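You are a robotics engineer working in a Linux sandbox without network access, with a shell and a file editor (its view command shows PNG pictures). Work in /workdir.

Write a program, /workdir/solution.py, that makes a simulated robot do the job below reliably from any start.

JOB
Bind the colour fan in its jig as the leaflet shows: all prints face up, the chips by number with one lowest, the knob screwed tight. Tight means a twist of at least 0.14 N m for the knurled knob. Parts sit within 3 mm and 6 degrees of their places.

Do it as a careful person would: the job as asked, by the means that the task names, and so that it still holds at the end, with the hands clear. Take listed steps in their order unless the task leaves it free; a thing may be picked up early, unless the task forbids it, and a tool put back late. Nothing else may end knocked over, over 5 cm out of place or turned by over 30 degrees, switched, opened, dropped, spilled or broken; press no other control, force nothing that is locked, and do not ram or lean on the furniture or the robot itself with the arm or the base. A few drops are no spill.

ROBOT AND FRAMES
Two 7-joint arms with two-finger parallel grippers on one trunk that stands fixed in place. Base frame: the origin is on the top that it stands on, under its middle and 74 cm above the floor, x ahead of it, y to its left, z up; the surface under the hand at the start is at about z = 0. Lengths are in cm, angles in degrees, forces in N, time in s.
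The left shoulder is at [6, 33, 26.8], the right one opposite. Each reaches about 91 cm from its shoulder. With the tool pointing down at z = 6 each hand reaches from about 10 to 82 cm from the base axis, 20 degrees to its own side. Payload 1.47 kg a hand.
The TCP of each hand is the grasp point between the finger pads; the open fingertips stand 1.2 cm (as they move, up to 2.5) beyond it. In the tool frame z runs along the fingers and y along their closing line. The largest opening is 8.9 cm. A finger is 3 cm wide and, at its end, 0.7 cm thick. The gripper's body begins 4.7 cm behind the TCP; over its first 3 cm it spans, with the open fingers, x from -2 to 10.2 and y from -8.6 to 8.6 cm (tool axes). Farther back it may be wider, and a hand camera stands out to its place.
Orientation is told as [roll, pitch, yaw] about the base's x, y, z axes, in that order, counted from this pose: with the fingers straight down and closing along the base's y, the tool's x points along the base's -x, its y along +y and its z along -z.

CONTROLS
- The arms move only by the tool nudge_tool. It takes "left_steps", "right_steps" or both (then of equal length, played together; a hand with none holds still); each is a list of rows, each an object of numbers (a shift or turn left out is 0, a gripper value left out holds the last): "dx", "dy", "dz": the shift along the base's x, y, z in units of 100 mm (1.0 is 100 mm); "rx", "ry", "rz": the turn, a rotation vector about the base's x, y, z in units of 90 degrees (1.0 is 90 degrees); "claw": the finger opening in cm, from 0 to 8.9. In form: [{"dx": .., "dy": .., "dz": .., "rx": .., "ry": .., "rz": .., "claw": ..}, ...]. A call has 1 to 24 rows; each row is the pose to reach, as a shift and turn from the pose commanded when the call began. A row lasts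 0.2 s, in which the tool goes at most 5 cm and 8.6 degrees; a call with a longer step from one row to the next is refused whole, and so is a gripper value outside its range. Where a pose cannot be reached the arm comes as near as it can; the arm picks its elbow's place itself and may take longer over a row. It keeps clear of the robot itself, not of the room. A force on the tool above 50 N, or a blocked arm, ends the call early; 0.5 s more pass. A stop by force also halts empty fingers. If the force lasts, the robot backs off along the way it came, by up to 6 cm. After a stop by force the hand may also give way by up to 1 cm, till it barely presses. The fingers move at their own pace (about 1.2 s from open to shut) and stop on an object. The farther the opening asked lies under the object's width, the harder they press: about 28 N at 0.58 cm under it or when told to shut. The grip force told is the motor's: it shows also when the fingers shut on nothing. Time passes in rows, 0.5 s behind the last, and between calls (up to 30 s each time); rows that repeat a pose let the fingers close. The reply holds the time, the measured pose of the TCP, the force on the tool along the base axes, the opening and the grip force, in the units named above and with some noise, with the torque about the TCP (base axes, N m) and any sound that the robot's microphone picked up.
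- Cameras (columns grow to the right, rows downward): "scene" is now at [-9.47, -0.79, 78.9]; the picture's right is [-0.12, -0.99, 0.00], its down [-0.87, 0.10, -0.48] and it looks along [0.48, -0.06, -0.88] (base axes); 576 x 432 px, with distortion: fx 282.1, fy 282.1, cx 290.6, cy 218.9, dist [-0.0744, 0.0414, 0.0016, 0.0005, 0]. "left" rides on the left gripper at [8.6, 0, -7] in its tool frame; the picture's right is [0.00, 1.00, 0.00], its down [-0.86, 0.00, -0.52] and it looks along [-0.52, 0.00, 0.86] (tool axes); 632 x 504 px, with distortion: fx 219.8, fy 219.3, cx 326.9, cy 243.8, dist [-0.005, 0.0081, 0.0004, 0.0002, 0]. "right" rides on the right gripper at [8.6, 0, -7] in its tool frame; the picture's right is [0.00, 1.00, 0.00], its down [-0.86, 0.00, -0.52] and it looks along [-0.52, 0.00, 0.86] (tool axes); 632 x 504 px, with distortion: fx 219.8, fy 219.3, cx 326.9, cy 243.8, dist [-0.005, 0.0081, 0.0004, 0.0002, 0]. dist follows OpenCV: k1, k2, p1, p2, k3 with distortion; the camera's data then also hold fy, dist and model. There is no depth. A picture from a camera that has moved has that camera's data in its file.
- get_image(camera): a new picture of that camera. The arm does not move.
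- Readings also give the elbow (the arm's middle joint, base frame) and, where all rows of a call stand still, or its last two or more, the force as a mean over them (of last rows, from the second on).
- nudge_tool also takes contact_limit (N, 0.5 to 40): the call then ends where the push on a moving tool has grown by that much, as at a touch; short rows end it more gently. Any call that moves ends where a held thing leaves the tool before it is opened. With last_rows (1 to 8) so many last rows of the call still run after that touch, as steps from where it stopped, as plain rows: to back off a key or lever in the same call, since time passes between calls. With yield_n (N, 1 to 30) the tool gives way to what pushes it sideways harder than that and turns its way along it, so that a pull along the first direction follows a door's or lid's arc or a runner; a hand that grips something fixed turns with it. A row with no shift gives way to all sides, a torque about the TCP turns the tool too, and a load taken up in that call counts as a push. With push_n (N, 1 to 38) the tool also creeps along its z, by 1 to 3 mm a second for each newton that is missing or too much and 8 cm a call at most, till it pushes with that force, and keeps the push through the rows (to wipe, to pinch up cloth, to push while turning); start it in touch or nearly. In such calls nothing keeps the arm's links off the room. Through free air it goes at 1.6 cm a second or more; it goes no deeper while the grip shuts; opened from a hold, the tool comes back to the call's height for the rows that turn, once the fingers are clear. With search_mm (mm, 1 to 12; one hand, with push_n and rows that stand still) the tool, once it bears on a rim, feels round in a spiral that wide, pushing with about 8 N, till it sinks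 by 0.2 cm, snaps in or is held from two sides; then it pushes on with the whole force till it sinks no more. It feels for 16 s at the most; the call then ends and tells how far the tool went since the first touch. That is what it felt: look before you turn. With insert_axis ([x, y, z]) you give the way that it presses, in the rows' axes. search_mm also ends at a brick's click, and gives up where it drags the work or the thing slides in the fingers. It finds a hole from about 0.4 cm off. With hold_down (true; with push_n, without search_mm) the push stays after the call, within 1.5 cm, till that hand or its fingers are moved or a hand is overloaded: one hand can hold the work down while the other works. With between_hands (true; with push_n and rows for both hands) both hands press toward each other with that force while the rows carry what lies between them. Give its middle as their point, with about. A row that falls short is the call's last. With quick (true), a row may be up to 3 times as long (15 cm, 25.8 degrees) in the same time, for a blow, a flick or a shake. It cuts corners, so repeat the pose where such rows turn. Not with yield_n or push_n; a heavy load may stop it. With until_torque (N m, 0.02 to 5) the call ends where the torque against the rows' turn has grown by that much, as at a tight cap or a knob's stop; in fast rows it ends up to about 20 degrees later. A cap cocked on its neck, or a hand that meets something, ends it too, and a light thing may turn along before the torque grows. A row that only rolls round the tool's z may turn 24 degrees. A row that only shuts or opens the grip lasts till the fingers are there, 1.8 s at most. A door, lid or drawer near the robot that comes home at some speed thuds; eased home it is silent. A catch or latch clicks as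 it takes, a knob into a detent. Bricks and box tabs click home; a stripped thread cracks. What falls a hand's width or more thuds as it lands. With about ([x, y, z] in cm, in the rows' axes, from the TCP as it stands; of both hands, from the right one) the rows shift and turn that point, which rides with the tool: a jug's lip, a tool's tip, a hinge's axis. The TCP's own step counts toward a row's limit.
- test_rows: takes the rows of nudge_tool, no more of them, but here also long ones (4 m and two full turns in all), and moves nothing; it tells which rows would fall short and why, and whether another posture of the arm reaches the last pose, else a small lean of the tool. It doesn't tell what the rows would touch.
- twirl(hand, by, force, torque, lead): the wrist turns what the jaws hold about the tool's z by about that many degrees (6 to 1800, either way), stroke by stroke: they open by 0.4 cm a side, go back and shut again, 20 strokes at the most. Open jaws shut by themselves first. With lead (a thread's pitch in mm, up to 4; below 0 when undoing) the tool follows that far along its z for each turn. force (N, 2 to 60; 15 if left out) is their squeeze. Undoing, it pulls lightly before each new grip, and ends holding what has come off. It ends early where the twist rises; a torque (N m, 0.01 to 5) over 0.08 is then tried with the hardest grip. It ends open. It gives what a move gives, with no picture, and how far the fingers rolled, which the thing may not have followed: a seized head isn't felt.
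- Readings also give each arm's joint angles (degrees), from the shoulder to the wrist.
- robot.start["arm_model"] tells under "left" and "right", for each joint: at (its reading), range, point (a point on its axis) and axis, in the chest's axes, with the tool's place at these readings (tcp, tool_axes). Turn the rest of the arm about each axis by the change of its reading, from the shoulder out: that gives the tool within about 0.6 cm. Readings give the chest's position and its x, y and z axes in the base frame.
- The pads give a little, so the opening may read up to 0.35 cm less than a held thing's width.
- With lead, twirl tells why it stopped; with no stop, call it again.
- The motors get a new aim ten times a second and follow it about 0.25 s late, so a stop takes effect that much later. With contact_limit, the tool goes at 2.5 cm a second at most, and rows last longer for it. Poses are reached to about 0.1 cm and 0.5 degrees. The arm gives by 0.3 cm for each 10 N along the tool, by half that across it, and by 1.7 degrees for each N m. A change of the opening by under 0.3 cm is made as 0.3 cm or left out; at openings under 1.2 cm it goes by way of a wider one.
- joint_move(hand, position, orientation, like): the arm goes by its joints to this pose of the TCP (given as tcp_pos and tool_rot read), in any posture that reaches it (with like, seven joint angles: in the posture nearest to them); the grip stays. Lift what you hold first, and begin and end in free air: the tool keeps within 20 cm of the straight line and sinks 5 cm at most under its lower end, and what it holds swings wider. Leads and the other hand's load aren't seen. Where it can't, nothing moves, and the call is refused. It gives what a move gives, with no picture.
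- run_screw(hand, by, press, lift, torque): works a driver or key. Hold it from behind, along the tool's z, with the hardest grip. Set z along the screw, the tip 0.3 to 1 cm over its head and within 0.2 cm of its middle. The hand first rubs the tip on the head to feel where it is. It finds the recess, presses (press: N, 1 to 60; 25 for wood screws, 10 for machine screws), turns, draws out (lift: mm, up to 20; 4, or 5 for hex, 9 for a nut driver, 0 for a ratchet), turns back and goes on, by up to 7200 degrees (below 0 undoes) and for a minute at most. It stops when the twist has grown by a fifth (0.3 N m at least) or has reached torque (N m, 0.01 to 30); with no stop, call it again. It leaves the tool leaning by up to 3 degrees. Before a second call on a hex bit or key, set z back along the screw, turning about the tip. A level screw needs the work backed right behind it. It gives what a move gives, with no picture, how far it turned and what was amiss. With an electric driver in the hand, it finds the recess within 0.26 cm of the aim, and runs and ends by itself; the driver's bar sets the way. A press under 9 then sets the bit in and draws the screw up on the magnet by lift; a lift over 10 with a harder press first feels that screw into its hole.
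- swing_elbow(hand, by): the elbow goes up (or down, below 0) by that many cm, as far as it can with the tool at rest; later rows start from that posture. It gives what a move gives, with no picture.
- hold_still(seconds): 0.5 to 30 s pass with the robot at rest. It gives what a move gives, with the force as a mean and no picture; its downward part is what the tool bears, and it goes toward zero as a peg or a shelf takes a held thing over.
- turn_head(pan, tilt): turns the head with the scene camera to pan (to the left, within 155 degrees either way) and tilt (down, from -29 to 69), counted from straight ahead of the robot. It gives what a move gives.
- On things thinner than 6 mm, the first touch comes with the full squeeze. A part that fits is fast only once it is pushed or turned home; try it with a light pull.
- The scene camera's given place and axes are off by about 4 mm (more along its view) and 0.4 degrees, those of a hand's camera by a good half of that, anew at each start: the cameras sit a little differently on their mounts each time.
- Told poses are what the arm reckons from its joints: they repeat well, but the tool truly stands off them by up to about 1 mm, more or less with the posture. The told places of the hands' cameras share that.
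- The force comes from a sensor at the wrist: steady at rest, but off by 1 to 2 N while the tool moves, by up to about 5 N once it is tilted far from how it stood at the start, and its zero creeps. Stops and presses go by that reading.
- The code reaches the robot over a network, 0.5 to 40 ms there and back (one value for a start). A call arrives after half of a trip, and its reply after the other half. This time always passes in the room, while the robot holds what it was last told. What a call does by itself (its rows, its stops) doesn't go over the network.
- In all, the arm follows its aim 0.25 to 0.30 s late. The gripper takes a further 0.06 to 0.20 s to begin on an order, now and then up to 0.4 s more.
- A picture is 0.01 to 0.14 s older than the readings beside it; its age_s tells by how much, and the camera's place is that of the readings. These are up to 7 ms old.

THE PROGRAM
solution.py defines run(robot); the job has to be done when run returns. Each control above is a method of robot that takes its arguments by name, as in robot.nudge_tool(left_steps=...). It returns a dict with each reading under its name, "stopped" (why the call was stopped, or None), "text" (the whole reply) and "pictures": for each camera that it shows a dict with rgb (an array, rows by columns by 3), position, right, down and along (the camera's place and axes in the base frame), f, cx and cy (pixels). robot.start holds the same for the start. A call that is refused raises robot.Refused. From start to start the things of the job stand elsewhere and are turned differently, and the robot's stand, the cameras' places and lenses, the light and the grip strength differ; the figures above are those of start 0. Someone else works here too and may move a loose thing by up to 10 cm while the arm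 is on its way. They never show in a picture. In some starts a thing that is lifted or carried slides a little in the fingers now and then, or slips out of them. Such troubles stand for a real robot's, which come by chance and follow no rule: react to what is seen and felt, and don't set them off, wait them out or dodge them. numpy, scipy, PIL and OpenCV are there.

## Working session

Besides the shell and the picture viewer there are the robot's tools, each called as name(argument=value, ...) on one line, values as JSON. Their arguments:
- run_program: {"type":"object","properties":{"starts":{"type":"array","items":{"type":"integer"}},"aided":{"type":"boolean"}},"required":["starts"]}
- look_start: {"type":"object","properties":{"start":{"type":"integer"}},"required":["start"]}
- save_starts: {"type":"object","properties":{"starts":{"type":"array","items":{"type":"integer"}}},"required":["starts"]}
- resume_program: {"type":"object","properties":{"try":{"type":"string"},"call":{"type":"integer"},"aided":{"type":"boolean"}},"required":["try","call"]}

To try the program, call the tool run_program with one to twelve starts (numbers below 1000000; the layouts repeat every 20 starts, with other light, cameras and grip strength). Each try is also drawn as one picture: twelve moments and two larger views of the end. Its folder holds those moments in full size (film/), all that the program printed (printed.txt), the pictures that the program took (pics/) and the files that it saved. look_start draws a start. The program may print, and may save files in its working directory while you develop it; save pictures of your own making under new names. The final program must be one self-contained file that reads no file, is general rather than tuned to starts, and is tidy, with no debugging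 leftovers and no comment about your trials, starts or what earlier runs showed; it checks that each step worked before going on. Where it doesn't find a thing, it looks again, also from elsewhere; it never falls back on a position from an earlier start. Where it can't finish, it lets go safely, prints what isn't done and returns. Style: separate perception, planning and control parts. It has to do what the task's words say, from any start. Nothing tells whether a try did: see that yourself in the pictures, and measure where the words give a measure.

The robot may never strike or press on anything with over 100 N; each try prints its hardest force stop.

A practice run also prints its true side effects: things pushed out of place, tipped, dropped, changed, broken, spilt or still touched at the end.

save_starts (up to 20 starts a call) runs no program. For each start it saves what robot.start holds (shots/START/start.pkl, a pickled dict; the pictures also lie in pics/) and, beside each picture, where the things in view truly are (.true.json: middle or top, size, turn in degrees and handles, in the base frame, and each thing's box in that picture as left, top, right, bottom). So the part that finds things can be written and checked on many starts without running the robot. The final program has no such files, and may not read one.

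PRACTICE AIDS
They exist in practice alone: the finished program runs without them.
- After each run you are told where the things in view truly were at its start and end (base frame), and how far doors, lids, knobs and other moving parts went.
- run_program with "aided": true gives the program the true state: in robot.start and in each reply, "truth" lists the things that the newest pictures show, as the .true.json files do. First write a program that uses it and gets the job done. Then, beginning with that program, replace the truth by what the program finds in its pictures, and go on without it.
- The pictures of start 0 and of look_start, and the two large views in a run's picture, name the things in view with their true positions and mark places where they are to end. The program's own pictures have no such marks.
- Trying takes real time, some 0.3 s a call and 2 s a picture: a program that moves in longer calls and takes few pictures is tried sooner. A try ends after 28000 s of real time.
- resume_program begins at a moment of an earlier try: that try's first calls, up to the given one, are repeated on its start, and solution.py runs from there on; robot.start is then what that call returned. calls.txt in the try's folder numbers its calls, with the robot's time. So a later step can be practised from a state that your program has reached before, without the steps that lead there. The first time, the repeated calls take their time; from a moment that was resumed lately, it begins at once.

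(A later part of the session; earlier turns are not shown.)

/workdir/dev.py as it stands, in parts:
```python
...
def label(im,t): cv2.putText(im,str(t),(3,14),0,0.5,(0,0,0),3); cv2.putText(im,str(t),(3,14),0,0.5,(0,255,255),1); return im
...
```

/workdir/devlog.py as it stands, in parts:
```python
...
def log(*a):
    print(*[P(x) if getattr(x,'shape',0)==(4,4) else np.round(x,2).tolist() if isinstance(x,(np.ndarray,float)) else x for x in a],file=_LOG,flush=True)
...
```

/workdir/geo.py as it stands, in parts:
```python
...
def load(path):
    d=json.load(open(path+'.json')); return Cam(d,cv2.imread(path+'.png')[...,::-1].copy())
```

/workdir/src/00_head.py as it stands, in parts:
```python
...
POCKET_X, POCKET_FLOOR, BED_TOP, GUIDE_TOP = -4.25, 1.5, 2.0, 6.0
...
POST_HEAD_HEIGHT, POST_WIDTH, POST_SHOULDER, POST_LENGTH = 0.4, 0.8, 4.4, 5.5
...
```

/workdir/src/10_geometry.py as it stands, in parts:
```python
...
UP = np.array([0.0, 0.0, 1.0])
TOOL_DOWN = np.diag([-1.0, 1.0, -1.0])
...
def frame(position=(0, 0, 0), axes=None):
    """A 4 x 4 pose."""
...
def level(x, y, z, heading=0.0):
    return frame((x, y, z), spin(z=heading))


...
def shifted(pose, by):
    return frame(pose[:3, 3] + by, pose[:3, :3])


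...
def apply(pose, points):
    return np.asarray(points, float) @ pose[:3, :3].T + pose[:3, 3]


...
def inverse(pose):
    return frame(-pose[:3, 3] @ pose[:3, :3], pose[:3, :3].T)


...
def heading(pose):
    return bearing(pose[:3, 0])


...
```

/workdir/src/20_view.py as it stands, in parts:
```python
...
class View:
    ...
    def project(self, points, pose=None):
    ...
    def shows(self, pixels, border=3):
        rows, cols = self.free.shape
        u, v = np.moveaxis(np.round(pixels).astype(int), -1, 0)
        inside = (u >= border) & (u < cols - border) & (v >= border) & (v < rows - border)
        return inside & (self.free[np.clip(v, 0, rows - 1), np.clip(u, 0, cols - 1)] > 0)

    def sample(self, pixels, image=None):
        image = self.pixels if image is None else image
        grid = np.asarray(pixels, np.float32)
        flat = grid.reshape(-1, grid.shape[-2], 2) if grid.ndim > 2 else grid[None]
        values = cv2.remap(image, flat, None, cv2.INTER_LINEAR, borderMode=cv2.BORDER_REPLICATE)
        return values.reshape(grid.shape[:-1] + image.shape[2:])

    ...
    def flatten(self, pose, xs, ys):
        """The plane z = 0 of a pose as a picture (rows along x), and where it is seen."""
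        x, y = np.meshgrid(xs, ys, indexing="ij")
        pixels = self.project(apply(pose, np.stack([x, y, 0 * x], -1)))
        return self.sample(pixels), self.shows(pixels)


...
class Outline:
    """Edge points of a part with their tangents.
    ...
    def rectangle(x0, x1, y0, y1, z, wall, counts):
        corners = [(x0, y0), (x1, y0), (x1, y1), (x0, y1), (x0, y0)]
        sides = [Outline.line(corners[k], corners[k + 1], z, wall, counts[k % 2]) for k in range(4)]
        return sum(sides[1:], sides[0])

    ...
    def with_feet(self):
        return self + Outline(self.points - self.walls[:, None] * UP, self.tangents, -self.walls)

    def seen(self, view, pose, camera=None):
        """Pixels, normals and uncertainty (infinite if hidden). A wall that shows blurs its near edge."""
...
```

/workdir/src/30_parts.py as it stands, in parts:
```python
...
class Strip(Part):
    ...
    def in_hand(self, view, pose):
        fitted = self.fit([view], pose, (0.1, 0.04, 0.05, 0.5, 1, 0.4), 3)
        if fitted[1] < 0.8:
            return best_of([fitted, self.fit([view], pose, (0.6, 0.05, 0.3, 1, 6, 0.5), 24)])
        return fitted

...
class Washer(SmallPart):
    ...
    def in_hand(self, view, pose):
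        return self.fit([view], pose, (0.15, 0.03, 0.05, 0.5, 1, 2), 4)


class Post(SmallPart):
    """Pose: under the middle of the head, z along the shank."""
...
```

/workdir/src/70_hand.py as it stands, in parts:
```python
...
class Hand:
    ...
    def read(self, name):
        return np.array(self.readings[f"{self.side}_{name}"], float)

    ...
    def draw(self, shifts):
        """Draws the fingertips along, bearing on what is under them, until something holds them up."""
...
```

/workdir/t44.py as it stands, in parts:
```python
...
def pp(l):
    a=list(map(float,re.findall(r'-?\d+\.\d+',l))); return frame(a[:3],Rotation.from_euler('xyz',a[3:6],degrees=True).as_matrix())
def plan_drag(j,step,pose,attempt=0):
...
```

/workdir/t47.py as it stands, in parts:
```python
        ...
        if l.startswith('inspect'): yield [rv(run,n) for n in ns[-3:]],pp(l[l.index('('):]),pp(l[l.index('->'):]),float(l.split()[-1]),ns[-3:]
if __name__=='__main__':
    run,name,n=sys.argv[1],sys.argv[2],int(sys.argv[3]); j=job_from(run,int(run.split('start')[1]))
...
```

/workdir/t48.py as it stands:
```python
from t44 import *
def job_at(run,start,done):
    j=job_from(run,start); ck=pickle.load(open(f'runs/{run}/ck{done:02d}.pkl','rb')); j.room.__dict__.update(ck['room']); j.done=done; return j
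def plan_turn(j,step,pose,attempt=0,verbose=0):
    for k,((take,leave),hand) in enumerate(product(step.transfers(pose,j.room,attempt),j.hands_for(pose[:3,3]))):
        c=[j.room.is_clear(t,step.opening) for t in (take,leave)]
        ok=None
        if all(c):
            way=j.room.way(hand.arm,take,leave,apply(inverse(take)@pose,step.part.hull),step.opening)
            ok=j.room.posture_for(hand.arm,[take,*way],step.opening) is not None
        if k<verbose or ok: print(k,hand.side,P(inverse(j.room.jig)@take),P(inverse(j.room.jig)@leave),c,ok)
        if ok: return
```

```bash
cd /workdir; for s in 41 42 50; do grep -m12 "^inspect post\|^confirm post\|^fetch\|^gauge\|^locate post.* 0\.[6-9]" runs/034_start$s/log.txt | cut -c1-150; grep -m1 -A2 "gap 0.8" runs/034_start$s/log.txt | grep -m1 nudge | cut -c1-120;  grep -m2 -B1 "^gauge" runs/034_start$s/log.txt | grep look; grep -m1 -B1 "^confirm" runs/034_start$s/log.txt | grep look; grep -o "binding post middle[^;]*" runs/034_start$s/*.txt | head -2; echo; done; ls runs/034_start50 | grep -v pkl
```

```text
locate post 7 (36.14 -28.55 1.20 | 0.0 0.0 88.6) 0.78
inspect post (36.14 -28.55 1.20 | 0.0 0.0 88.6) -> (36.23 -28.52 1.30 | 0.2 0.1 90.3) 0.77
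fetch right (36.21 -28.52 1.20 | 0.0 0.0 -0.2) take (36.21 -28.52 6.20 | 180.0 0.0 -0.2) leave (21.62 4.03 7.10 | 180.0 0.0 -0.4)
confirm post (36.21 -28.52 1.20 | 0.0 0.0 -0.2) -> (36.16 -28.51 1.20 | 0.0 0.0 1.8) 0.84
gauge (0.04 0.01 -0.00 | -0.1 0.6 -0.5) 0.62
gauge (0.02 -0.01 -0.00 | 0.0 -0.1 -0.5) 0.61
gauge (-0.01 0.03 -0.00 | -0.1 -0.0 0.5) 0.58
gauge (-0.02 -0.00 0.01 | 0.0 -0.0 -0.5) 0.66
gauge (0.02 -0.00 -0.00 | -0.0 0.1 -0.4) 0.56
gauge (-0.02 -0.02 -0.00 | 0.0 -0.0 -0.6) 0.61
fetch left (38.22 40.82 2.30 | 0.0 0.0 -2.8) take (38.72 40.79 4.15 | 180.0 0.0 -2.8) leave (26.13 4.08 4.75 | 180.0 0.0 -0.3)
gauge (0.07 0.07 -0.03 | 0.2 0.9 0.1) 0.92
  #66 r nudge  t 78.3 36.16 -28.57 6.28 | 0.1 -0.1 -178.4 F -0.5 0.2 0.4 Tz 0.0 gap 0.8 27.4 q 9 -12 -1 162 -1 31 7   
  #68 look right v019 
  #72 look right v020 
  #63 look right v018 

locate post 6 (30.66 -38.82 1.20 | 0.0 0.0 53.2) 0.86
inspect post (30.66 -38.82 1.20 | 0.0 0.0 53.2) -> (30.56 -38.68 1.17 | 0.1 0.1 53.2) 0.79
fetch right (30.57 -38.68 1.20 | 0.0 0.0 -37.0) take (30.57 -38.68 6.20 | 180.0 0.0 -37.0) leave (21.65 -6.00 7.10 | 180.0 0.0 -0.0)
confirm post (30.57 -38.68 1.20 | 0.0 0.0 -37.0) -> (30.58 -38.63 1.20 | 0.0 0.0 -36.6) 0.8
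gauge (0.07 0.04 0.00 | -0.2 -1.2 0.7) 0.91
gauge (-0.04 0.01 0.00 | -0.2 0.0 -0.2) 0.93
gauge (0.01 -0.00 0.00 | -0.1 0.3 -0.4) 0.94
gauge (0.01 -0.01 0.00 | 0.0 0.0 -0.2) 0.95
gauge (-0.01 -0.01 0.00 | 0.0 0.1 -0.4) 0.94
gauge (-0.02 0.00 0.00 | -0.0 -0.1 0.2) 0.94
gauge (0.00 0.01 0.00 | 0.0 -0.1 0.2) 0.95
gauge (0.04 0.01 0.00 | -0.2 0.1 -0.1) 0.93
  #66 r nudge  t 76.8 30.63 -38.66 6.13 | 0.2 0.0 143.3 F -0.3 0.0 -0.1 Tz 0.01 gap 0.81 27.7 q -13 -24 1 172 0 32 24   
  #68 look right v019 
  #72 look right v020 
  #63 look right v018 

locate post 6 (30.97 -34.20 1.20 | 0.0 0.0 54.6) 0.84
inspect post (30.97 -34.20 1.20 | 0.0 0.0 54.6) -> (31.01 -34.01 1.17 | -0.2 0.3 55.9) 0.83
fetch right (31.02 -34.00 1.20 | 0.0 0.0 -34.4) take (31.02 -34.00 6.20 | 180.0 0.0 -34.4) leave (21.66 -0.89 7.10 | 180.0 0.0 -0.4)
confirm post (31.02 -34.00 1.20 | 0.0 0.0 -34.4) -> (31.04 -34.01 1.20 | 0.0 0.0 -34.2) 0.82
gauge (-0.00 -0.02 0.00 | -0.0 -0.3 -1.4) 0.75
gauge (0.00 0.01 0.00 | -0.1 -1.4 -0.2) 0.9
gauge (-0.06 0.00 0.01 | 0.1 -1.7 -0.1) 0.82
gauge (0.02 0.01 -0.00 | -0.0 -0.3 -0.2) 0.85
gauge (0.03 -0.01 0.00 | -0.1 -0.1 -1.1) 0.89
gauge (0.05 0.01 0.00 | -0.0 -0.3 -0.6) 0.87
gauge (-0.01 0.04 -0.00 | -0.1 0.2 0.6) 0.93
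gauge (0.01 -0.01 -0.00 | -0.0 -0.0 -1.3) 0.79
  #66 r nudge  t 76.2 31.03 -34.04 6.19 | 0.0 0.0 146.1 F -0.4 -0.3 -0.3 Tz 0.0 gap 0.81 28.1 q -3 -25 1 172 0 32 31   
  #68 look right v019 
  #72 look right v020 
  #63 look right v018 

calls.txt
film
film.png
log.txt
pics
printed.txt
solution.py
```

```bash
cd /workdir; sed -n 72,100p runs/034_start50/log.txt | cut -c1-150; python3 - <<'E'
from t48 import *
ims=[]
for run,ns in (('034_start41',(19,20,24)),('034_start42',(19,20,26)),('034_start50',(19,20,26)),('034_start44',(19,)*3)):
  ck=pickle.load(open(f'runs/{run}/ck01.pkl','rb')); jig=ck['hands']['right'][1]
  for n in ns:
    v=rv(run,n)
    c=v.project(apply(jig,[(POCKET_X,0,2.3)]))[0]
    ims.append(label(draw(v,[],sc=6,crop=(40,34),at=c),f'{run} {n}'))
cv2.imwrite('/tmp/a.png',np.vstack([np.hstack(ims[k:k+3]) for k in (0,3,6,9)]))
E
```

```text
  #64 r nudge  t 71.9 31.13 -34.01 7.8 | 0.0 0.0 145.6 F -0.4 -0.4 -0.1 Tz 0.0 gap 3.0 0.1 q -3 -28 1 171 1 37 32   
  #65 r nudge {'contact_limit': 3} t 74.4 31.04 -34.04 6.2 | 0.0 0.0 146.1 F -0.4 -0.2 -0.4 Tz 0.0 gap 3.0 0.1 q -3 -25 1 172 0 32 31   
  #66 r nudge  t 76.2 31.03 -34.04 6.19 | 0.0 0.0 146.1 F -0.4 -0.3 -0.3 Tz 0.0 gap 0.81 28.1 q -3 -25 1 172 0 32 31   
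  #67 r nudge  t 79.8 21.61 -0.78 7.65 | -0.1 -0.1 179.8 F 0.0 -0.4 -0.5 Tz 0.0 gap 0.81 27.6 q 25 -6 40 151 8 34 59   
  #68 look right v019 
gauge (-0.00 -0.02 0.00 | -0.0 -0.3 -1.4) 0.75
  #69 r nudge  t 80.9 21.84 -0.95 7.27 | -0.1 -0.1 -178.7 F -0.4 -0.4 -0.5 Tz 0.0 gap 0.81 27.8 q 25 -6 40 151 7 33 57   
  #70 r nudge {'contact_limit': 3} t 83.0 21.73 -0.91 7.0 | -0.1 -0.1 -178.7 F -0.2 -0.4 0.4 Tz -0.01 gap 0.81 27.9 q 25 -5 40 152 6 33 58 STOP stoppe
insert underside 2.01 short 0.51 (-0.01 0.01 2.01 | 0.1 -0.2 -0.0)
  #71 r nudge  t 83.9 21.71 -0.97 7.67 | -0.1 0.0 -178.7 F -0.3 -0.3 -0.8 Tz 0.0 gap 0.81 27.7 q 25 -7 39 151 8 34 57   
  #72 look right v020 
gauge (0.00 0.01 0.00 | -0.1 -1.4 -0.2) 0.9
  #73 r nudge  t 84.9 21.86 -0.88 7.33 | 0.1 -1.9 -178.2 F -0.1 -0.4 -0.5 Tz 0.0 gap 0.81 27.9 q 25 -5 39 150 8 35 55   
  #74 r nudge {'contact_limit': 3} t 86.7 21.94 -0.88 7.02 | 0.1 -1.8 -178.2 F 0.0 0.1 0.0 Tz 0.0 gap 0.81 28.1 q 25 -4 39 150 8 34 55 STOP stopped in
insert underside 2.04 short 0.54 (0.06 0.03 2.04 | -0.3 0.1 0.3)
  #75 r nudge  t 87.6 21.94 -0.95 7.69 | 0.1 -1.8 -178.2 F 0.0 -0.5 -0.6 Tz -0.02 gap 0.81 27.5 q 25 -6 38 150 9 36 54   
  #76 look right v021 
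gauge (-0.06 0.00 0.01 | 0.1 -1.7 -0.1) 0.82
  #77 r nudge  t 88.6 22.14 -0.87 7.34 | -0.2 -3.5 -178.6 F -0.1 -0.2 -0.5 Tz 0.0 gap 0.81 28.1 q 25 -4 38 149 10 36 53   
  #78 r nudge {'contact_limit': 3} t 90.3 22.19 -0.97 7.02 | -0.2 -3.5 -178.6 F -0.2 -0.4 0.6 Tz 0.0 gap 0.81 27.6 q 25 -4 38 150 10 35 53 STOP stoppe
insert underside 2.06 short 0.56 (0.10 -0.03 2.06 | 0.0 0.1 -0.2)
  #79 r nudge  t 91.2 22.19 -1.02 7.75 | -0.2 -3.5 -178.6 F -0.2 -0.2 -0.5 Tz 0.0 gap 0.81 27.7 q 25 -5 38 149 11 37 52   
  #80 r nudge  t 92.2 22.11 -0.87 7.53 | -0.2 -3.5 -178.6 F 0.0 -0.4 -0.3 Tz -0.01 gap 0.81 28.1 q 25 -5 38 149 10 36 53   
  #81 look right v022 
gauge (0.02 0.01 -0.00 | -0.0 -0.3 -0.2) 0.85
  #82 r nudge  t 93.2 22.0 -0.96 7.3 | -0.2 -3.5 -178.1 F 0.1 -0.3 -0.3 Tz 0.0 gap 0.81 27.9 q 25 -4 38 150 10 36 52   
  #83 r nudge {'contact_limit': 3} t 94.9 21.98 -0.94 7.03 | -0.2 -3.5 -178.1 F 0.0 0.1 0.2 Tz 0.02 gap 0.81 28.1 q 25 -4 38 150 10 35 53 STOP stopped
insert underside 2.07 short 0.57 (-0.09 0.01 2.07 | 0.0 -0.2 0.1)
  #84 r nudge  t 95.8 21.94 -0.95 7.73 | -0.2 -3.5 -178.1 F -0.1 0.1 -0.6 Tz 0.0 gap 0.81 27.6 q 25 -5 38 150 11 37 52   
```

View /tmp/a.png

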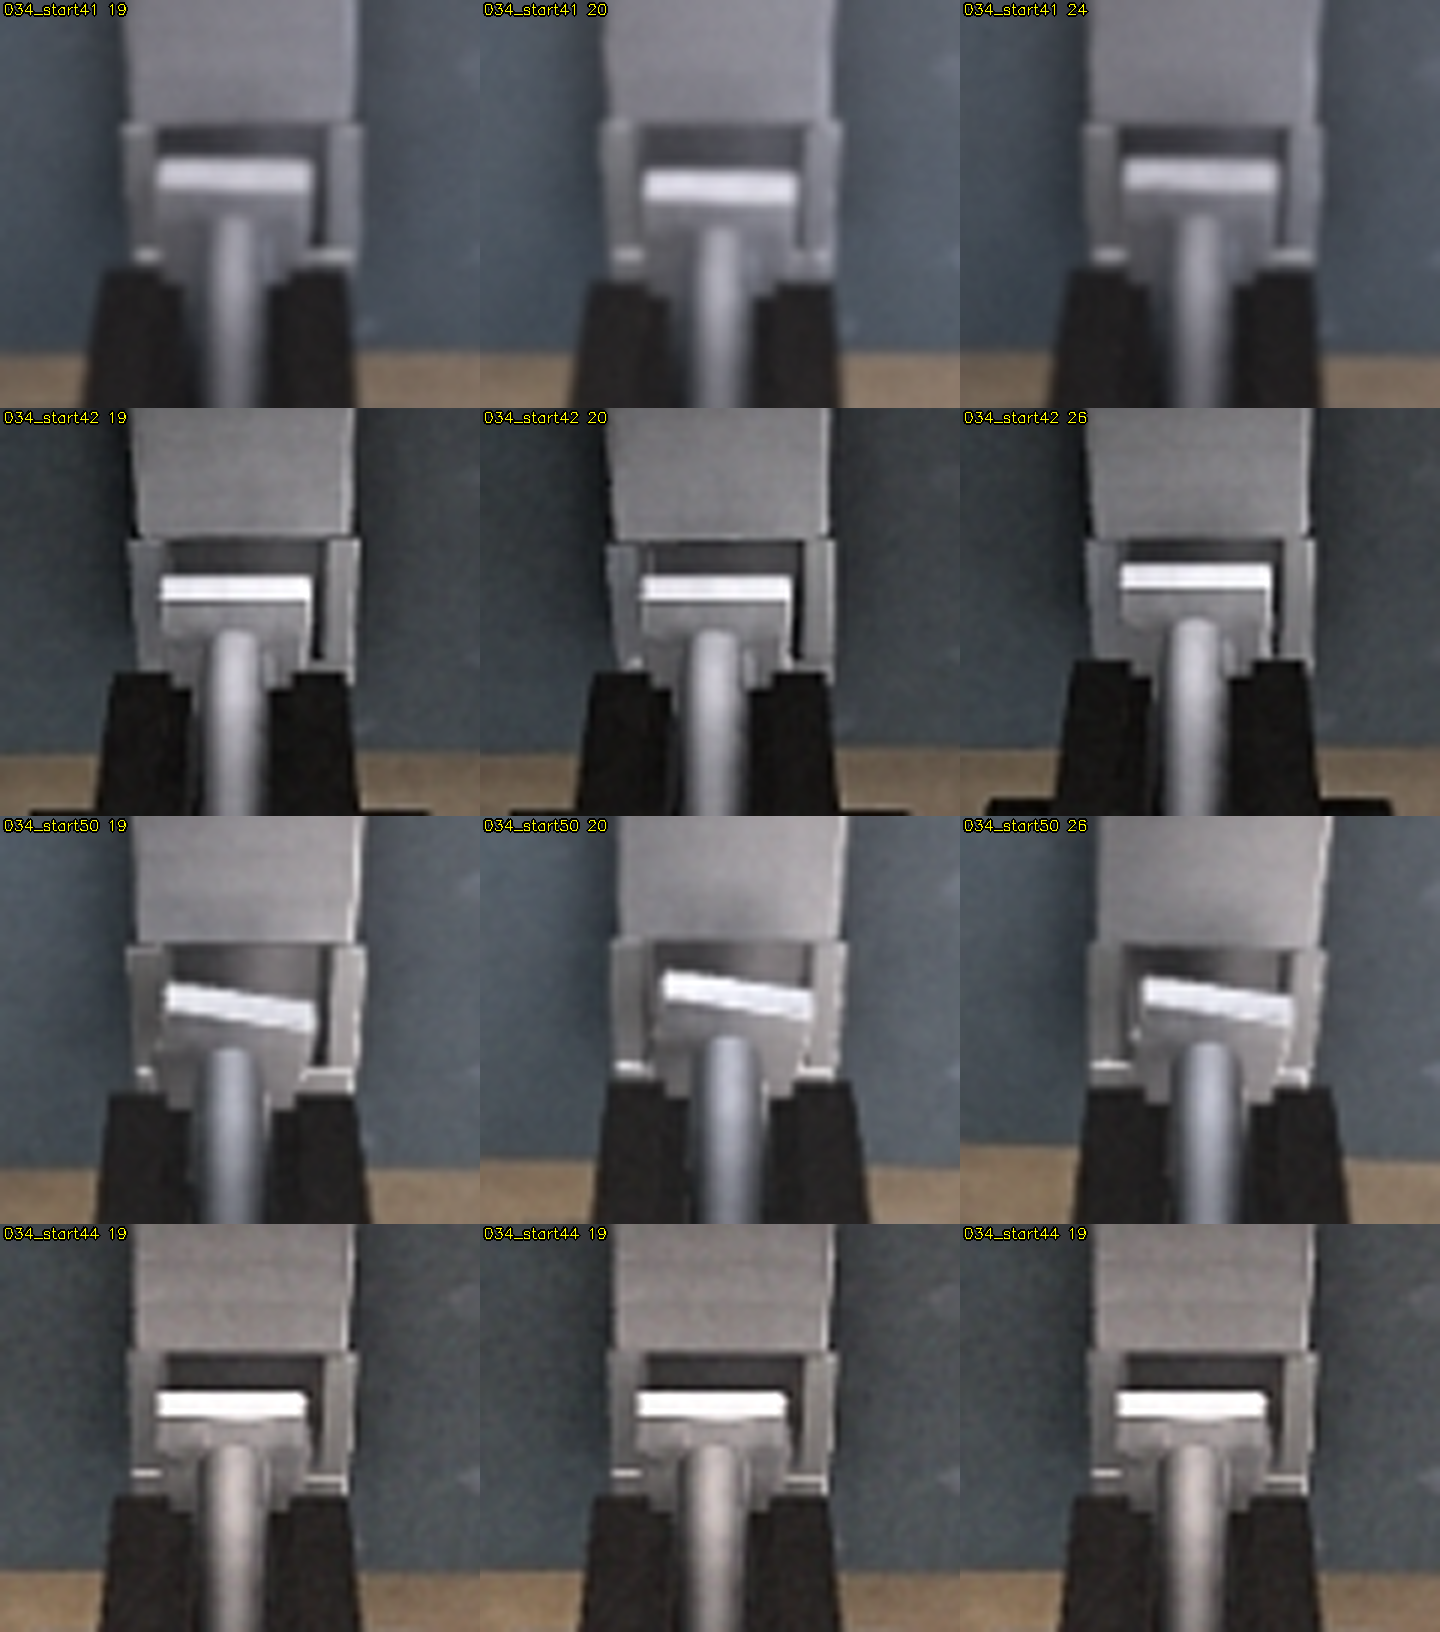

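```bash
cd /workdir; grep -n "def fit_pose" -A32 src/20_view.py; cat > t50.py <<'E'
from t48 import *
def cases(pattern):
    for f in sorted(glob.glob(pattern+'/log.txt')):
        L=open(f).read().split('\n'); run=f[5:-8]
        try: i=next(k for k,l in enumerate(L) if l.startswith('confirm post'))
        except StopIteration: continue
        pose=pp(L[i][L[i].rindex('('):])
        try: g=next(k for k in range(i,i+12) if L[k].startswith('gauge'))
        except StopIteration: continue
        l=next(l for l in L[i:g] if ' gap 0.' in l); a=list(map(float,re.findall(r'-?\d+\.\d+',l[l.index(' t '):])))
        tool=frame(a[1:4],Rotation.from_euler('xyz',a[4:7],degrees=True).as_matrix()@TOOL_DOWN)
        held=inverse(tool)@pose; held[1,3]=0
        v=rv(run,int(L[g-1].split()[3][1:]))
        yield run,v,v.tool@held,L[g]
if __name__=='__main__':
  post=Post()
  for run,v,pose,l in cases('runs/03[2-4]*'):
    out=[]
    for turn in (0,-10,10,-20,20,-30,30,45):
        p,q=post.in_hand(v,pose@level(0,0,0,turn)); d=inverse(pose)@p
        out.append('%5.1f:%.2f'%(heading(d),q))
    print(run,*out)
E
python3 t50.py
```

```text
245:def fit_pose(views, outline, pose, spread, reaches=(5, 3.5, 2.5, 2), tries=1, enough=0.88, judge=None):
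246-    """Refines a pose; `spread` tells how far it may shift and turn along its own axes.
247-
248-    Further tries begin at scattered poses, until the fit is good enough. `judge` gives a factor
249-    on the quality of a fitted pose.
250-    """
251-    scatter = np.random.default_rng(0).normal(size=(tries, 6)) * spread
252-    scatter[0] = 0
253-    best, best_quality = pose, -1.0
254-    for start in scatter:
255-        values, quality = fit_edges(views, lambda v, view: outline.seen(view, pose @ offset(v)), spread, reaches, start)
256-        if judge is not None:
257-            quality *= judge(pose @ offset(values))
258-        if quality > best_quality + 0.02:
259-            best, best_quality = pose @ offset(values), quality
260-        if best_quality >= enough:
261-            break
262-    return best, best_quality
263-
264-
265-def evolve(rate, spread, count):
266-    """A few unlike sets of values (near zero, by `spread`) that rate highest, by random search."""
267-    random, spread = np.random.default_rng(0), np.asarray(spread, float)
268-    values = random.normal(size=(20000, len(spread))) * spread
269-    for kept, reach in zip((600, 400, 250, 150, 100, 60, 40), np.geomspace(0.25, 0.03, 7)):
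270-        parents = values[np.argsort(-rate(values))[:kept]]
271-        broods = parents[:, None] + random.normal(size=(kept, 24, len(spread))) * spread * reach
272-        broods[:, 0] = parents
273-        values = broods[np.arange(kept), rate(broods.reshape(-1, len(spread))).reshape(kept, -1).argmax(1)]
274-    best = []
275-    for candidate in values[np.argsort(-rate(values))]:
276-        if len(best) < count and all(np.linalg.norm((candidate - other) / spread) > 0.5 for other in best):
277-            best.append(candidate)
032_start0   0.1:0.85  -7.5:0.72   8.0:0.64 -20.6:0.53  20.0:0.43 -29.7:0.32  29.8:0.39  45.0:0.23
032_start11   0.4:0.59 -10.3:0.51  10.0:0.72 -20.4:0.40  20.0:0.51 -30.1:0.32  30.0:0.39  45.0:0.13
033_start13  -0.4:0.91  -7.6:0.81   7.8:0.69 -19.5:0.49  20.0:0.46 -29.9:0.37  30.1:0.27  45.0:0.16
033_start16   0.4:0.92  -8.1:0.78   7.7:0.88 -19.8:0.49  20.2:0.58 -30.4:0.41  30.2:0.45  45.4:0.22
033_start2  -0.4:0.93  -8.3:0.82   7.9:0.68 -20.1:0.50  19.9:0.48 -29.9:0.43  29.6:0.51  45.0:0.23
033_start4   0.4:0.89  -8.7:0.60   8.6:0.80 -19.8:0.48  20.1:0.58 -30.2:0.36  30.2:0.37  45.0:0.17
034_start40   0.2:0.83  -9.4:0.60   8.1:0.74 -20.3:0.49  20.4:0.60 -30.0:0.42  30.2:0.44  45.0:0.10
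034_start41  -0.6:0.61  -7.3:0.66   8.8:0.64 -19.4:0.43  19.9:0.41 -29.9:0.35  29.8:0.29  45.0:0.04
034_start42  -0.5:0.95  -8.2:0.81   9.3:0.72 -19.7:0.66  19.7:0.66 -30.1:0.54  29.8:0.39  45.0:0.28
034_start43   0.8:0.88  -8.4:0.66   7.0:0.88 -20.0:0.38  19.7:0.61 -30.3:0.45  30.0:0.38  45.2:0.28
034_start44  -0.2:0.94  -8.9:0.79   7.7:0.73 -19.9:0.55  19.8:0.63 -30.1:0.41  30.2:0.44  45.0:0.25
034_start45  -0.1:0.93  -9.3:0.78   7.9:0.76 -20.6:0.61  19.9:0.56 -30.1:0.47  30.0:0.40  45.1:0.30
034_start46   0.6:0.88  -9.4:0.60   8.5:0.71 -19.9:0.45  20.1:0.42 -30.3:0.36  29.7:0.42  45.0:0.20
034_start47   0.1:0.57  -9.5:0.52   8.6:0.62 -19.8:0.53  19.9:0.45 -30.0:0.33  30.0:0.51  45.0:0.49
034_start48   0.0:0.81  -7.3:0.86   7.3:0.90 -19.5:0.59  19.8:0.62 -29.9:0.41  29.9:0.47  45.0:0.38
034_start49  -0.3:0.94  -9.3:0.73   9.4:0.71 -20.2:0.52  19.9:0.52 -29.7:0.52  29.7:0.55  45.0:0.11
034_start50  -2.1:0.74  -9.8:0.77  10.5:0.62 -18.7:0.58  19.6:0.44 -30.4:0.49  29.7:0.43  45.0:0.31
034_start51   0.1:0.92  -7.9:0.86   7.7:0.78 -19.9:0.52  19.9:0.55 -30.0:0.45  30.2:0.46  45.1:0.32
```

```bash
cd /workdir; sed -n 95,244p src/20_view.py
```

```text
    def sample(self, pixels, image=None):
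        image = self.pixels if image is None else image
        grid = np.asarray(pixels, np.float32)
        flat = grid.reshape(-1, grid.shape[-2], 2) if grid.ndim > 2 else grid[None]
        values = cv2.remap(image, flat, None, cv2.INTER_LINEAR, borderMode=cv2.BORDER_REPLICATE)
        return values.reshape(grid.shape[:-1] + image.shape[2:])

    def colours(self, points):
        """The colours at those of the points that the picture shows."""
        pixels = self.project(points).reshape(-1, 2)
        return self.sample(pixels)[self.shows(pixels)]

    def flatten(self, pose, xs, ys):
        """The plane z = 0 of a pose as a picture (rows along x), and where it is seen."""
        x, y = np.meshgrid(xs, ys, indexing="ij")
        pixels = self.project(apply(pose, np.stack([x, y, 0 * x], -1)))
        return self.sample(pixels), self.shows(pixels)


def gripper_hulls(opening):
    """Convex bodies (tool frame) that cover the gripper in its own camera."""
    half, tip = opening / 2, fingertip_depth(opening)
    hulls = [box((-4, 3.75), (-4.6, 4.6), (-6.4, -5.0))]
    for side in (-1, 1):
        knuckle = box((-1.5, 1.5), (side * (half + 0.2), side * (half + 2.6)), (tip - 5.4, tip - 3.3))
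        pad = box((-1.5, 1.5), (side * half, side * (half + 0.7)), (tip - 3.7, tip))
        root = box((-1.5, 2.0), (side * 1.5, side * 7.5), (-7.5, -6.0))
        hulls += [pad, np.vstack([box((-1.5, 1.5), (side * (half + 0.7),), (tip,)), knuckle]),
                  np.vstack([knuckle, root])]
    return hulls


class Outline:
    """Edge points of a part with their tangents.

    `walls` is the depth of the wall beneath an edge; below zero, the edge is the foot of a wall.
    A point with a radius lies on the axis of a round piece and stands for one of its flanks.
    """

    def __init__(self, points, tangents, walls=0.0, radii=0.0):
        self.points = points
        self.tangents = np.broadcast_to(tangents, points.shape)
        self.walls, self.radii = (np.broadcast_to(np.asarray(v, float), len(points)) for v in (walls, radii))

    def __add__(self, other):
        return Outline(*(np.concatenate([getattr(self, k), getattr(other, k)])
                         for k in ("points", "tangents", "walls", "radii")))

    @staticmethod
    def line(a, b, z, wall, count):
        a, b = np.array([*a, z], float), np.array([*b, z], float)
        return Outline(a + (np.arange(count)[:, None] + 1) / (count + 1) * (b - a), unit(b - a), wall)

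    @staticmethod
    def rectangle(x0, x1, y0, y1, z, wall, counts):
        corners = [(x0, y0), (x1, y0), (x1, y1), (x0, y1), (x0, y0)]
        sides = [Outline.line(corners[k], corners[k + 1], z, wall, counts[k % 2]) for k in range(4)]
        return sum(sides[1:], sides[0])

    @staticmethod
    def arc(x, y, z, radius, wall, count, start=0.0, end=360.0):
        """Counterclockwise for a rim, clockwise for a hole."""
        angles = np.radians(start + (end - start) * (np.arange(count) + 0.5) / count)
        cos, sin = np.cos(angles), np.sin(angles)
        return Outline(np.stack([x + radius * cos, y + radius * sin, z + 0 * cos], -1),
                       np.sign(end - start) * np.stack([-sin, cos, 0 * cos], -1), wall)

    @staticmethod
    def flanks(z0, z1, radius, count):
        points = np.outer(np.linspace(z0, z1, count), UP)
        return Outline(points, UP, 0, radius) + Outline(points, UP, 0, -radius)

    def grown(self, by):
        return Outline(self.points + by * np.cross(self.tangents, UP), self.tangents, self.walls)

    def with_feet(self):
        return self + Outline(self.points - self.walls[:, None] * UP, self.tangents, -self.walls)

    def seen(self, view, pose, camera=None):
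        """Pixels, normals and uncertainty (infinite if hidden). A wall that shows blurs its near edge."""
        points, tangents = apply(pose, self.points), self.tangents @ pose[:3, :3].T
        sight = unit(points - view.eye)
        if self.radii.any():
            points = points + self.radii[:, None] * unit(np.cross(tangents, sight))
        pixels, ahead, foot = view.project(
            [points, points + 0.02 * tangents, points - self.walls[:, None] * pose[:3, 2]], camera)
        normals = unit(ahead - pixels)[:, ::-1] * (-1, 1)
        wall = np.maximum(np.sign(self.walls) * np.sum((foot - pixels) * normals, -1), 0)
        far = self.walls * (sight @ pose[:3, 2]) > 0
        blurred = 0.6 * wall * np.exp(-(wall / 2.5) ** 2) * np.sign(self.walls) * ~far
        sigma = np.where(far, np.where(wall > 2.5, 0.5, np.inf), np.hypot(0.4, 0.4 * np.minimum(wall, 3.0)))
        sigma[(np.abs(np.sum(tangents * sight, -1)) > 0.9) & (self.radii == 0)] = np.inf
        return pixels + blurred[:, None] * normals, normals, sigma


def nearest_edges(view, pixels, normals, reach):
    """For each pixel the way along its normal to the clearest edge close by, and its strength.

    An edge that runs askew counts for less.
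    """
    steps = np.arange(-reach - 1.5, reach + 1.6, 0.5)
    across = normals[:, ::-1] * (-1, 1)
    grid = pixels[:, None] + steps[:, None] * normals[:, None]
    before, through, after = (view.sample(grid + k * across[:, None]) for k in (-1.2, 0, 1.2))
    profile = (before + through + after) / 3
    slope = np.linalg.norm(profile[:, 4:] + profile[:, 3:-1] - profile[:, 1:-3] - profile[:, :-4], axis=-1) / 3
    askew = np.linalg.norm(after - before, axis=-1)[:, 3:-3] / 2.4
    left, middle, right, ways = slope[:, :-2], slope[:, 1:-1], slope[:, 2:], steps[3:-3]
    strength = np.where((middle >= left) & (middle >= right), np.maximum(middle - 1.2 * askew, 0), 0)
    pick = np.arange(len(pixels)), (strength * np.exp(-0.5 * (ways / (0.7 * reach)) ** 2)).argmax(1)
    bend = np.maximum(2 * middle[pick] - left[pick] - right[pick], 1e-6)
    return ways[pick[1]] + np.clip(0.25 * (right[pick] - left[pick]) / bend, -0.25, 0.25), strength[pick]


def fit_edges(views, predict, spread, reaches=(6, 4, 2.5, 2), start=None):
    """Finds the values (near zero, by `spread`) at which predict(values, view) lies on edges.

    Returns them with the share of the visible outline that lies on an edge.
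    """
    spread = np.asarray(spread, float)
    values = np.zeros(len(spread)) if start is None else np.array(start, float)
    free = np.flatnonzero(spread > 0)
    for reach in reaches:
        misses, strengths, sigmas, slopes = [], [], [], []
        for view in views:
            pixels, normals, sigma = predict(values, view)
            keep = view.shows(pixels) & np.isfinite(sigma)
            if not keep.any():
                continue
            miss, strength = nearest_edges(view, pixels[keep], normals[keep], reach)
            moved = [predict(values + 1e-3 * np.eye(len(values))[k], view)[0] for k in free]
            slopes.append(np.sum((np.array(moved) - pixels) * normals, -1).T[keep] / 1e-3)
            misses.append(miss)
            strengths.append(strength)
            sigmas.append(sigma[keep])
        if sum(map(len, misses)) < 8:
            return values, 0.0
        miss, strength, sigma, slope = map(np.concatenate, (misses, strengths, sigmas, slopes))
        clear = strength ** 2 / (strength ** 2 + EDGE_STRENGTH ** 2)
        step = np.zeros(len(free))
        for tolerance in np.geomspace(reach, max(0.2 * reach, 0.5), 6):
            weight = clear / sigma ** 2 / (1 + ((miss - slope @ step) / tolerance) ** 2) ** 2
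            step = np.linalg.solve((slope.T * weight) @ slope + np.diag(spread[free] ** -2.0),
                                   (slope.T * weight) @ miss - values[free] / spread[free] ** 2)
        values[free] += step
    on_edge = (np.abs(miss - slope @ step) < 0.6 + sigma) & (strength > 0.5 * EDGE_STRENGTH)
    return values, float(on_edge.mean())
```

```bash
cd /workdir; cat > t51.py <<'E'
from t50 import *
post=Post()
head=Outline.rectangle(-0.8, 0.8, -0.8, 0.8, POST_HEAD_HEIGHT, POST_HEAD_HEIGHT, (9, 9)).with_feet()
def sharp(view,pose):
    pixels,normals,sigma=head.seen(view,pose)
    keep=view.shows(pixels)&np.isfinite(sigma)
    a,b=(view.sample(pixels+k*normals).mean(-1) for k in (-1,1))
    side=np.abs(((a-b)*keep).reshape(-1,9).sum(1))
    return side.sum()/9
if __name__=='__main__':
  for run,v,pose,l in cases('runs/03[1-4]*'):
    t=time.time()
    G=[(x,y,w) for x in np.arange(-0.3,0.31,0.03) for y in (-0.06,-0.03,0,0.03,0.06) for w in range(-24,25,2)]
    S=np.array([sharp(v,pose@level(x,y,0,w)) for x,y,w in G]); k=S.argmax()
    print(run,np.round(G[k],2),'%.0f'%S[k],'at0 %.0f'%sharp(v,pose),l,'%.1f'%(time.time()-t))
E
python3 t51.py
```

```text
031_start0 [0.3 0.  0. ] 176 at0 164 gauge (0.01 -0.03 0.00 | 0.1 -0.4 -1.1) 0.7 0.9
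031_start11 [ 0.3  0.  -4. ] 127 at0 103 gauge (0.05 0.02 -0.00 | 0.1 -0.1 0.0) 0.6 0.9
031_start4 [0.06 0.   0.  ] 232 at0 224 gauge (-0.01 -0.04 0.00 | 0.1 -0.1 -1.1) 0.92 0.9
031_start5 [-0.06  0.06 -2.  ] 123 at0 92 gauge (-0.02 0.01 0.00 | -0.1 -0.8 -0.2) 0.84 0.9
032_start0 [ 0.3   0.03 -2.  ] 177 at0 157 gauge (0.04 -0.04 -0.00 | 0.3 -0.4 -1.2) 0.83 0.9
032_start11 [0.3 0.  2. ] 137 at0 127 gauge (0.07 -0.04 0.01 | 0.3 -3.6 -0.8) 0.69 0.9
033_start13 [ 0.3  0.  -2. ] 239 at0 215 gauge (0.00 -0.01 -0.00 | 0.0 0.0 -0.8) 0.89 0.9
033_start16 [-0.    0.03  0.  ] 185 at0 181 gauge (0.02 -0.05 0.00 | 0.1 -0.0 -1.2) 0.97 0.9
033_start2 [ 0.03 -0.06  4.  ] 248 at0 241 gauge (0.02 -0.02 -0.00 | 0.2 0.2 -0.4) 0.93 0.9
033_start4 [0.09 0.   2.  ] 218 at0 165 gauge (0.05 -0.01 -0.00 | -0.0 -0.9 -0.1) 0.92 0.9
034_start40 [0.09 0.   2.  ] 154 at0 111 gauge (0.08 -0.01 -0.00 | -0.0 -0.7 -0.2) 0.87 0.8
034_start41 [ 0.3  0.  -2. ] 150 at0 128 gauge (0.04 0.01 -0.00 | -0.1 0.6 -0.5) 0.62 0.9
034_start42 [ 0.06 -0.03  0.  ] 311 at0 233 gauge (0.07 0.04 0.00 | -0.2 -1.2 0.7) 0.91 0.9
034_start43 [ 0.27 -0.06  4.  ] 133 at0 104 gauge (-0.03 0.04 0.00 | -0.1 -0.7 2.6) 0.83 0.9
034_start44 [-0.   -0.03  2.  ] 312 at0 312 gauge (-0.01 0.00 0.00 | -0.0 -0.0 -0.1) 0.9 0.9
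034_start45 [ 0.21 -0.06  2.  ] 210 at0 140 gauge (-0.01 -0.01 0.00 | 0.0 -0.0 0.1) 0.93 0.9
034_start46 [-0.06  0.03  4.  ] 191 at0 149 gauge (0.03 -0.01 -0.00 | -0.0 -0.3 -0.3) 0.85 0.9
034_start47 [ 0.15 -0.03  2.  ] 94 at0 76 gauge (0.03 0.01 -0.00 | 0.0 -0.2 0.6) 0.77 0.7
034_start48 [ 0.3  -0.03  2.  ] 171 at0 99 gauge (-0.00 -0.00 -0.00 | 0.1 0.3 0.2) 0.86 0.9
034_start49 [-0.03  0.    0.  ] 186 at0 153 gauge (0.01 0.02 -0.00 | -0.0 -0.3 0.6) 0.93 0.8
034_start50 [  0.27   0.   -10.  ] 200 at0 137 gauge (-0.00 -0.02 0.00 | -0.0 -0.3 -1.4) 0.75 0.9
034_start51 [-0.06  0.    2.  ] 140 at0 105 gauge (-0.05 -0.03 0.00 | -0.0 -0.8 -0.9) 0.87 0.9
```

```bash
cd /workdir; cat > t51.py <<'E'
from t50 import *
post=Post()
def twist(view,pose):
    face=view.flatten(shifted(pose,UP*0.2),np.arange(0.4,1.11,0.05),np.arange(-0.6,0.61,0.05))[0].mean(-1)
    along,across=np.gradient(face)
    return np.degrees(np.angle(((along+1j*across)**2).sum()))/2
def twist2(view,pose):
    def sharp(turn):
        face=view.flatten(pose@level(0,0,0.2,turn),np.arange(0.4,1.11,0.04),np.arange(-0.6,0.61,0.05))[0].mean((1,2))
        return np.sum(np.diff(face)**2)
    return max(np.arange(-30,30.1,0.5),key=sharp)
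if __name__=='__main__':
  for run,v,pose,l in cases('runs/0[23]*'):
    a=twist(v,pose); b=a+twist(v,pose@level(0,0,0,a))
    c=twist2(v,pose); 
    print(run,'%.1f %.1f | %.1f'%(a,b,c),'  from 15 off: %.1f'%(15+twist2(v,pose@level(0,0,0,15))),' x+.15 %.1f x-.15 %.1f'%(twist2(v,pose@level(.15,0,0)),twist2(v,pose@level(-.15,0,0))),l[6:])
E
python3 t51.py
```

```text
020_start12 0.9 0.9 | 0.0   from 15 off: 0.0  x+.15 2.5 x-.15 0.5 (-0.03 -0.02 0.00 | 0.1 0.1 0.1) 0.89
020_start14 0.8 0.8 | 0.0   from 15 off: 0.0  x+.15 1.5 x-.15 0.0 (0.01 -0.00 0.00 | 0.1 -0.1 0.4) 0.95
020_start15 -0.3 -0.3 | -0.5   from 15 off: -0.5  x+.15 0.0 x-.15 0.5 (-0.02 0.01 0.00 | -0.0 -0.3 -0.1) 0.95
020_start16 1.9 1.8 | 1.0   from 15 off: 1.0  x+.15 2.0 x-.15 0.0 (-0.01 -0.04 -0.00 | 0.1 -0.5 -0.2) 1.0
020_start18 0.4 0.4 | 1.0   from 15 off: 1.0  x+.15 0.5 x-.15 -1.0 (0.04 0.01 0.00 | -0.0 -0.8 0.3) 0.91
020_start19 -0.3 -0.3 | 0.0   from 15 off: 0.0  x+.15 -0.5 x-.15 0.0 (0.02 -0.01 0.00 | 0.0 -0.0 -1.0) 0.95
025_start1 -1.0 -0.6 | -0.5   from 15 off: -0.5  x+.15 -0.5 x-.15 -1.5 (0.01 -0.03 -0.00 | 0.2 -0.1 -0.8) 0.73
025_start11 -0.5 -0.5 | 0.0   from 15 off: 0.0  x+.15 0.0 x-.15 -2.0 (0.08 0.03 0.01 | 0.1 -3.8 0.6) 0.86
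025_start12 -0.2 -0.2 | -1.0   from 15 off: -1.0  x+.15 1.0 x-.15 -0.5 (-0.02 -0.00 -0.00 | -0.0 0.2 -0.3) 0.85
025_start15 -1.5 -1.2 | -1.5   from 15 off: -1.5  x+.15 -2.0 x-.15 0.0 (-0.04 -0.01 0.00 | 0.1 -0.5 -1.2) 0.95
025_start17 -5.1 -5.2 | -0.5   from 15 off: -0.5  x+.15 -0.5 x-.15 -0.5 (0.31 -0.01 -0.02 | 0.3 1.4 -0.7) 0.78
025_start19 -0.7 -0.7 | -0.5   from 15 off: -0.5  x+.15 -0.5 x-.15 -0.5 (0.05 0.01 0.00 | -0.1 -0.3 -0.1) 0.95
025_start3 0.2 0.2 | -0.5   from 15 off: -0.5  x+.15 -1.0 x-.15 -3.0 (-0.01 0.01 0.00 | -0.0 -0.7 0.2) 1.0
025_start7 -2.4 -2.8 | -2.5   from 15 off: -2.5  x+.15 -0.5 x-.15 -5.0 (-0.01 -0.01 0.00 | -0.0 -0.3 -1.1) 0.75
026_start0 -0.6 -0.5 | -0.5   from 15 off: -0.5  x+.15 -1.0 x-.15 0.5 (0.02 -0.03 0.00 | 0.1 -0.5 -1.3) 0.79
026_start14 -0.8 -0.8 | -0.5   from 15 off: -0.5  x+.15 -1.5 x-.15 -1.0 (0.03 0.02 -0.00 | -0.1 -0.4 0.4) 0.75
026_start16 -0.1 -0.1 | 0.0   from 15 off: 0.0  x+.15 0.0 x-.15 -2.5 (-0.03 -0.04 0.00 | 0.1 -0.1 -1.5) 0.58
026_start2 -0.3 -0.3 | 1.0   from 15 off: 1.0  x+.15 0.5 x-.15 0.5 (0.19 -0.01 -0.02 | 0.1 1.3 -0.2) 0.91
026_start5 0.7 0.8 | 2.0   from 15 off: 2.0  x+.15 1.0 x-.15 -0.5 (0.01 -0.02 -0.00 | 0.0 -0.0 -1.0) 0.89
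026_start8 -0.5 -0.4 | 0.5   from 15 off: 0.5  x+.15 0.0 x-.15 2.0 (0.01 -0.02 0.00 | 0.1 -0.8 -0.5) 0.89
027_start0 -1.3 -1.3 | -1.5   from 15 off: -1.5  x+.15 -0.5 x-.15 -2.5 (-0.34 -0.00 0.01 | -0.0 -0.7 -0.5) 0.65
027_start14 -1.0 -1.1 | -0.5   from 15 off: -0.5  x+.15 -0.5 x-.15 -1.0 (0.04 0.02 -0.00 | -0.1 -0.0 0.2) 0.89
027_start16 -1.1 -1.1 | -1.5   from 15 off: -1.5  x+.15 0.5 x-.15 -0.5 (-0.02 -0.03 0.00 | 0.1 0.1 -1.2) 0.95
027_start2 -0.7 -0.6 | -0.5   from 15 off: -0.5  x+.15 -2.0 x-.15 0.0 (-0.01 -0.03 -0.00 | 0.0 -0.0 -1.1) 0.95
027_start5 1.0 1.2 | 1.5   from 15 off: 1.5  x+.15 0.5 x-.15 -1.5 (0.01 -0.00 0.00 | -0.2 -0.7 -0.6) 0.89
027_start8 -0.5 -0.5 | 0.5   from 15 off: 0.5  x+.15 -0.5 x-.15 -2.5 (-0.01 -0.02 0.01 | 0.1 -1.2 -1.4) 0.89
030_start0 -0.3 -0.4 | 0.5   from 15 off: 0.5  x+.15 0.5 x-.15 0.5 (0.02 -0.04 0.00 | 0.3 -0.4 -0.7) 0.88
030_start11 -1.8 -1.8 | -1.0   from 15 off: -1.0  x+.15 -0.5 x-.15 -1.5 (0.04 -0.03 0.01 | 0.3 -3.9 -1.2) 0.75
030_start4 -0.0 -0.1 | 0.5   from 15 off: 0.5  x+.15 0.5 x-.15 1.0 (0.03 -0.04 0.00 | 0.2 -0.6 -0.6) 0.93
030_start5 0.9 1.0 | 2.0   from 15 off: 2.0  x+.15 1.5 x-.15 0.5 (0.05 0.00 0.00 | 0.0 -1.0 0.2) 0.87
031_start0 -1.2 -1.2 | 0.0   from 15 off: 0.0  x+.15 -1.0 x-.15 -4.0 (0.01 -0.03 0.00 | 0.1 -0.4 -1.1) 0.7
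031_start11 0.6 0.7 | -0.5   from 15 off: -0.5  x+.15 0.0 x-.15 0.0 (0.05 0.02 -0.00 | 0.1 -0.1 0.0) 0.6
031_start4 -0.3 -0.3 | 0.0   from 15 off: 0.0  x+.15 0.0 x-.15 4.0 (-0.01 -0.04 0.00 | 0.1 -0.1 -1.1) 0.92
031_start5 0.7 0.7 | -0.5   from 15 off: -0.5  x+.15 -1.0 x-.15 0.0 (-0.02 0.01 0.00 | -0.1 -0.8 -0.2) 0.84
032_start0 -0.2 -0.2 | -1.0   from 15 off: -1.0  x+.15 0.0 x-.15 2.0 (0.04 -0.04 -0.00 | 0.3 -0.4 -1.2) 0.83
032_start11 0.3 0.3 | 0.0   from 15 off: 0.0  x+.15 0.5 x-.15 0.5 (0.07 -0.04 0.01 | 0.3 -3.6 -0.8) 0.69
033_start13 -0.3 -0.2 | 0.0   from 15 off: 0.0  x+.15 0.0 x-.15 -0.5 (0.00 -0.01 -0.00 | 0.0 0.0 -0.8) 0.89
033_start16 -0.8 -0.9 | 0.5   from 15 off: 0.5  x+.15 -1.0 x-.15 -3.5 (0.02 -0.05 0.00 | 0.1 -0.0 -1.2) 0.97
033_start2 -0.2 -0.3 | 0.0   from 15 off: 0.0  x+.15 -0.5 x-.15 -4.0 (0.02 -0.02 -0.00 | 0.2 0.2 -0.4) 0.93
033_start4 0.3 0.2 | 0.5   from 15 off: 0.5  x+.15 1.5 x-.15 0.5 (0.05 -0.01 -0.00 | -0.0 -0.9 -0.1) 0.92
034_start40 -0.1 -0.0 | 0.0   from 15 off: 0.0  x+.15 0.0 x-.15 1.0 (0.08 -0.01 -0.00 | -0.0 -0.7 -0.2) 0.87
034_start41 -1.4 -1.5 | -1.0   from 15 off: -1.0  x+.15 -1.0 x-.15 -4.5 (0.04 0.01 -0.00 | -0.1 0.6 -0.5) 0.62
034_start42 -0.3 -0.3 | 1.0   from 15 off: 1.0  x+.15 0.5 x-.15 -1.5 (0.07 0.04 0.00 | -0.2 -1.2 0.7) 0.91
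034_start43 6.3 4.8 | 6.0   from 15 off: 6.0  x+.15 5.0 x-.15 -1.0 (-0.03 0.04 0.00 | -0.1 -0.7 2.6) 0.83
034_start44 -0.1 -0.0 | 0.0   from 15 off: 0.0  x+.15 0.0 x-.15 0.5 (-0.01 0.00 0.00 | -0.0 -0.0 -0.1) 0.9
034_start45 0.6 0.3 | 0.5   from 15 off: 0.5  x+.15 -0.5 x-.15 0.5 (-0.01 -0.01 0.00 | 0.0 -0.0 0.1) 0.93
034_start46 0.2 0.1 | -0.5   from 15 off: -0.5  x+.15 0.0 x-.15 1.0 (0.03 -0.01 -0.00 | -0.0 -0.3 -0.3) 0.85
034_start47 3.4 2.2 | 5.0   from 15 off: 5.0  x+.15 6.0 x-.15 1.0 (0.03 0.01 -0.00 | 0.0 -0.2 0.6) 0.77
034_start48 0.7 0.5 | 0.5   from 15 off: 0.5  x+.15 0.5 x-.15 0.0 (-0.00 -0.00 -0.00 | 0.1 0.3 0.2) 0.86
034_start49 -0.1 -0.1 | 0.5   from 15 off: 0.5  x+.15 1.0 x-.15 0.0 (0.01 0.02 -0.00 | -0.0 -0.3 0.6) 0.93
034_start50 -9.7 -9.6 | -10.0   from 15 off: -10.0  x+.15 -10.0 x-.15 -10.5 (-0.00 -0.02 0.00 | -0.0 -0.3 -1.4) 0.75
034_start51 0.8 0.7 | 0.5   from 15 off: 0.5  x+.15 2.0 x-.15 0.5 (-0.05 -0.03 0.00 | -0.0 -0.8 -0.9) 0.87
```

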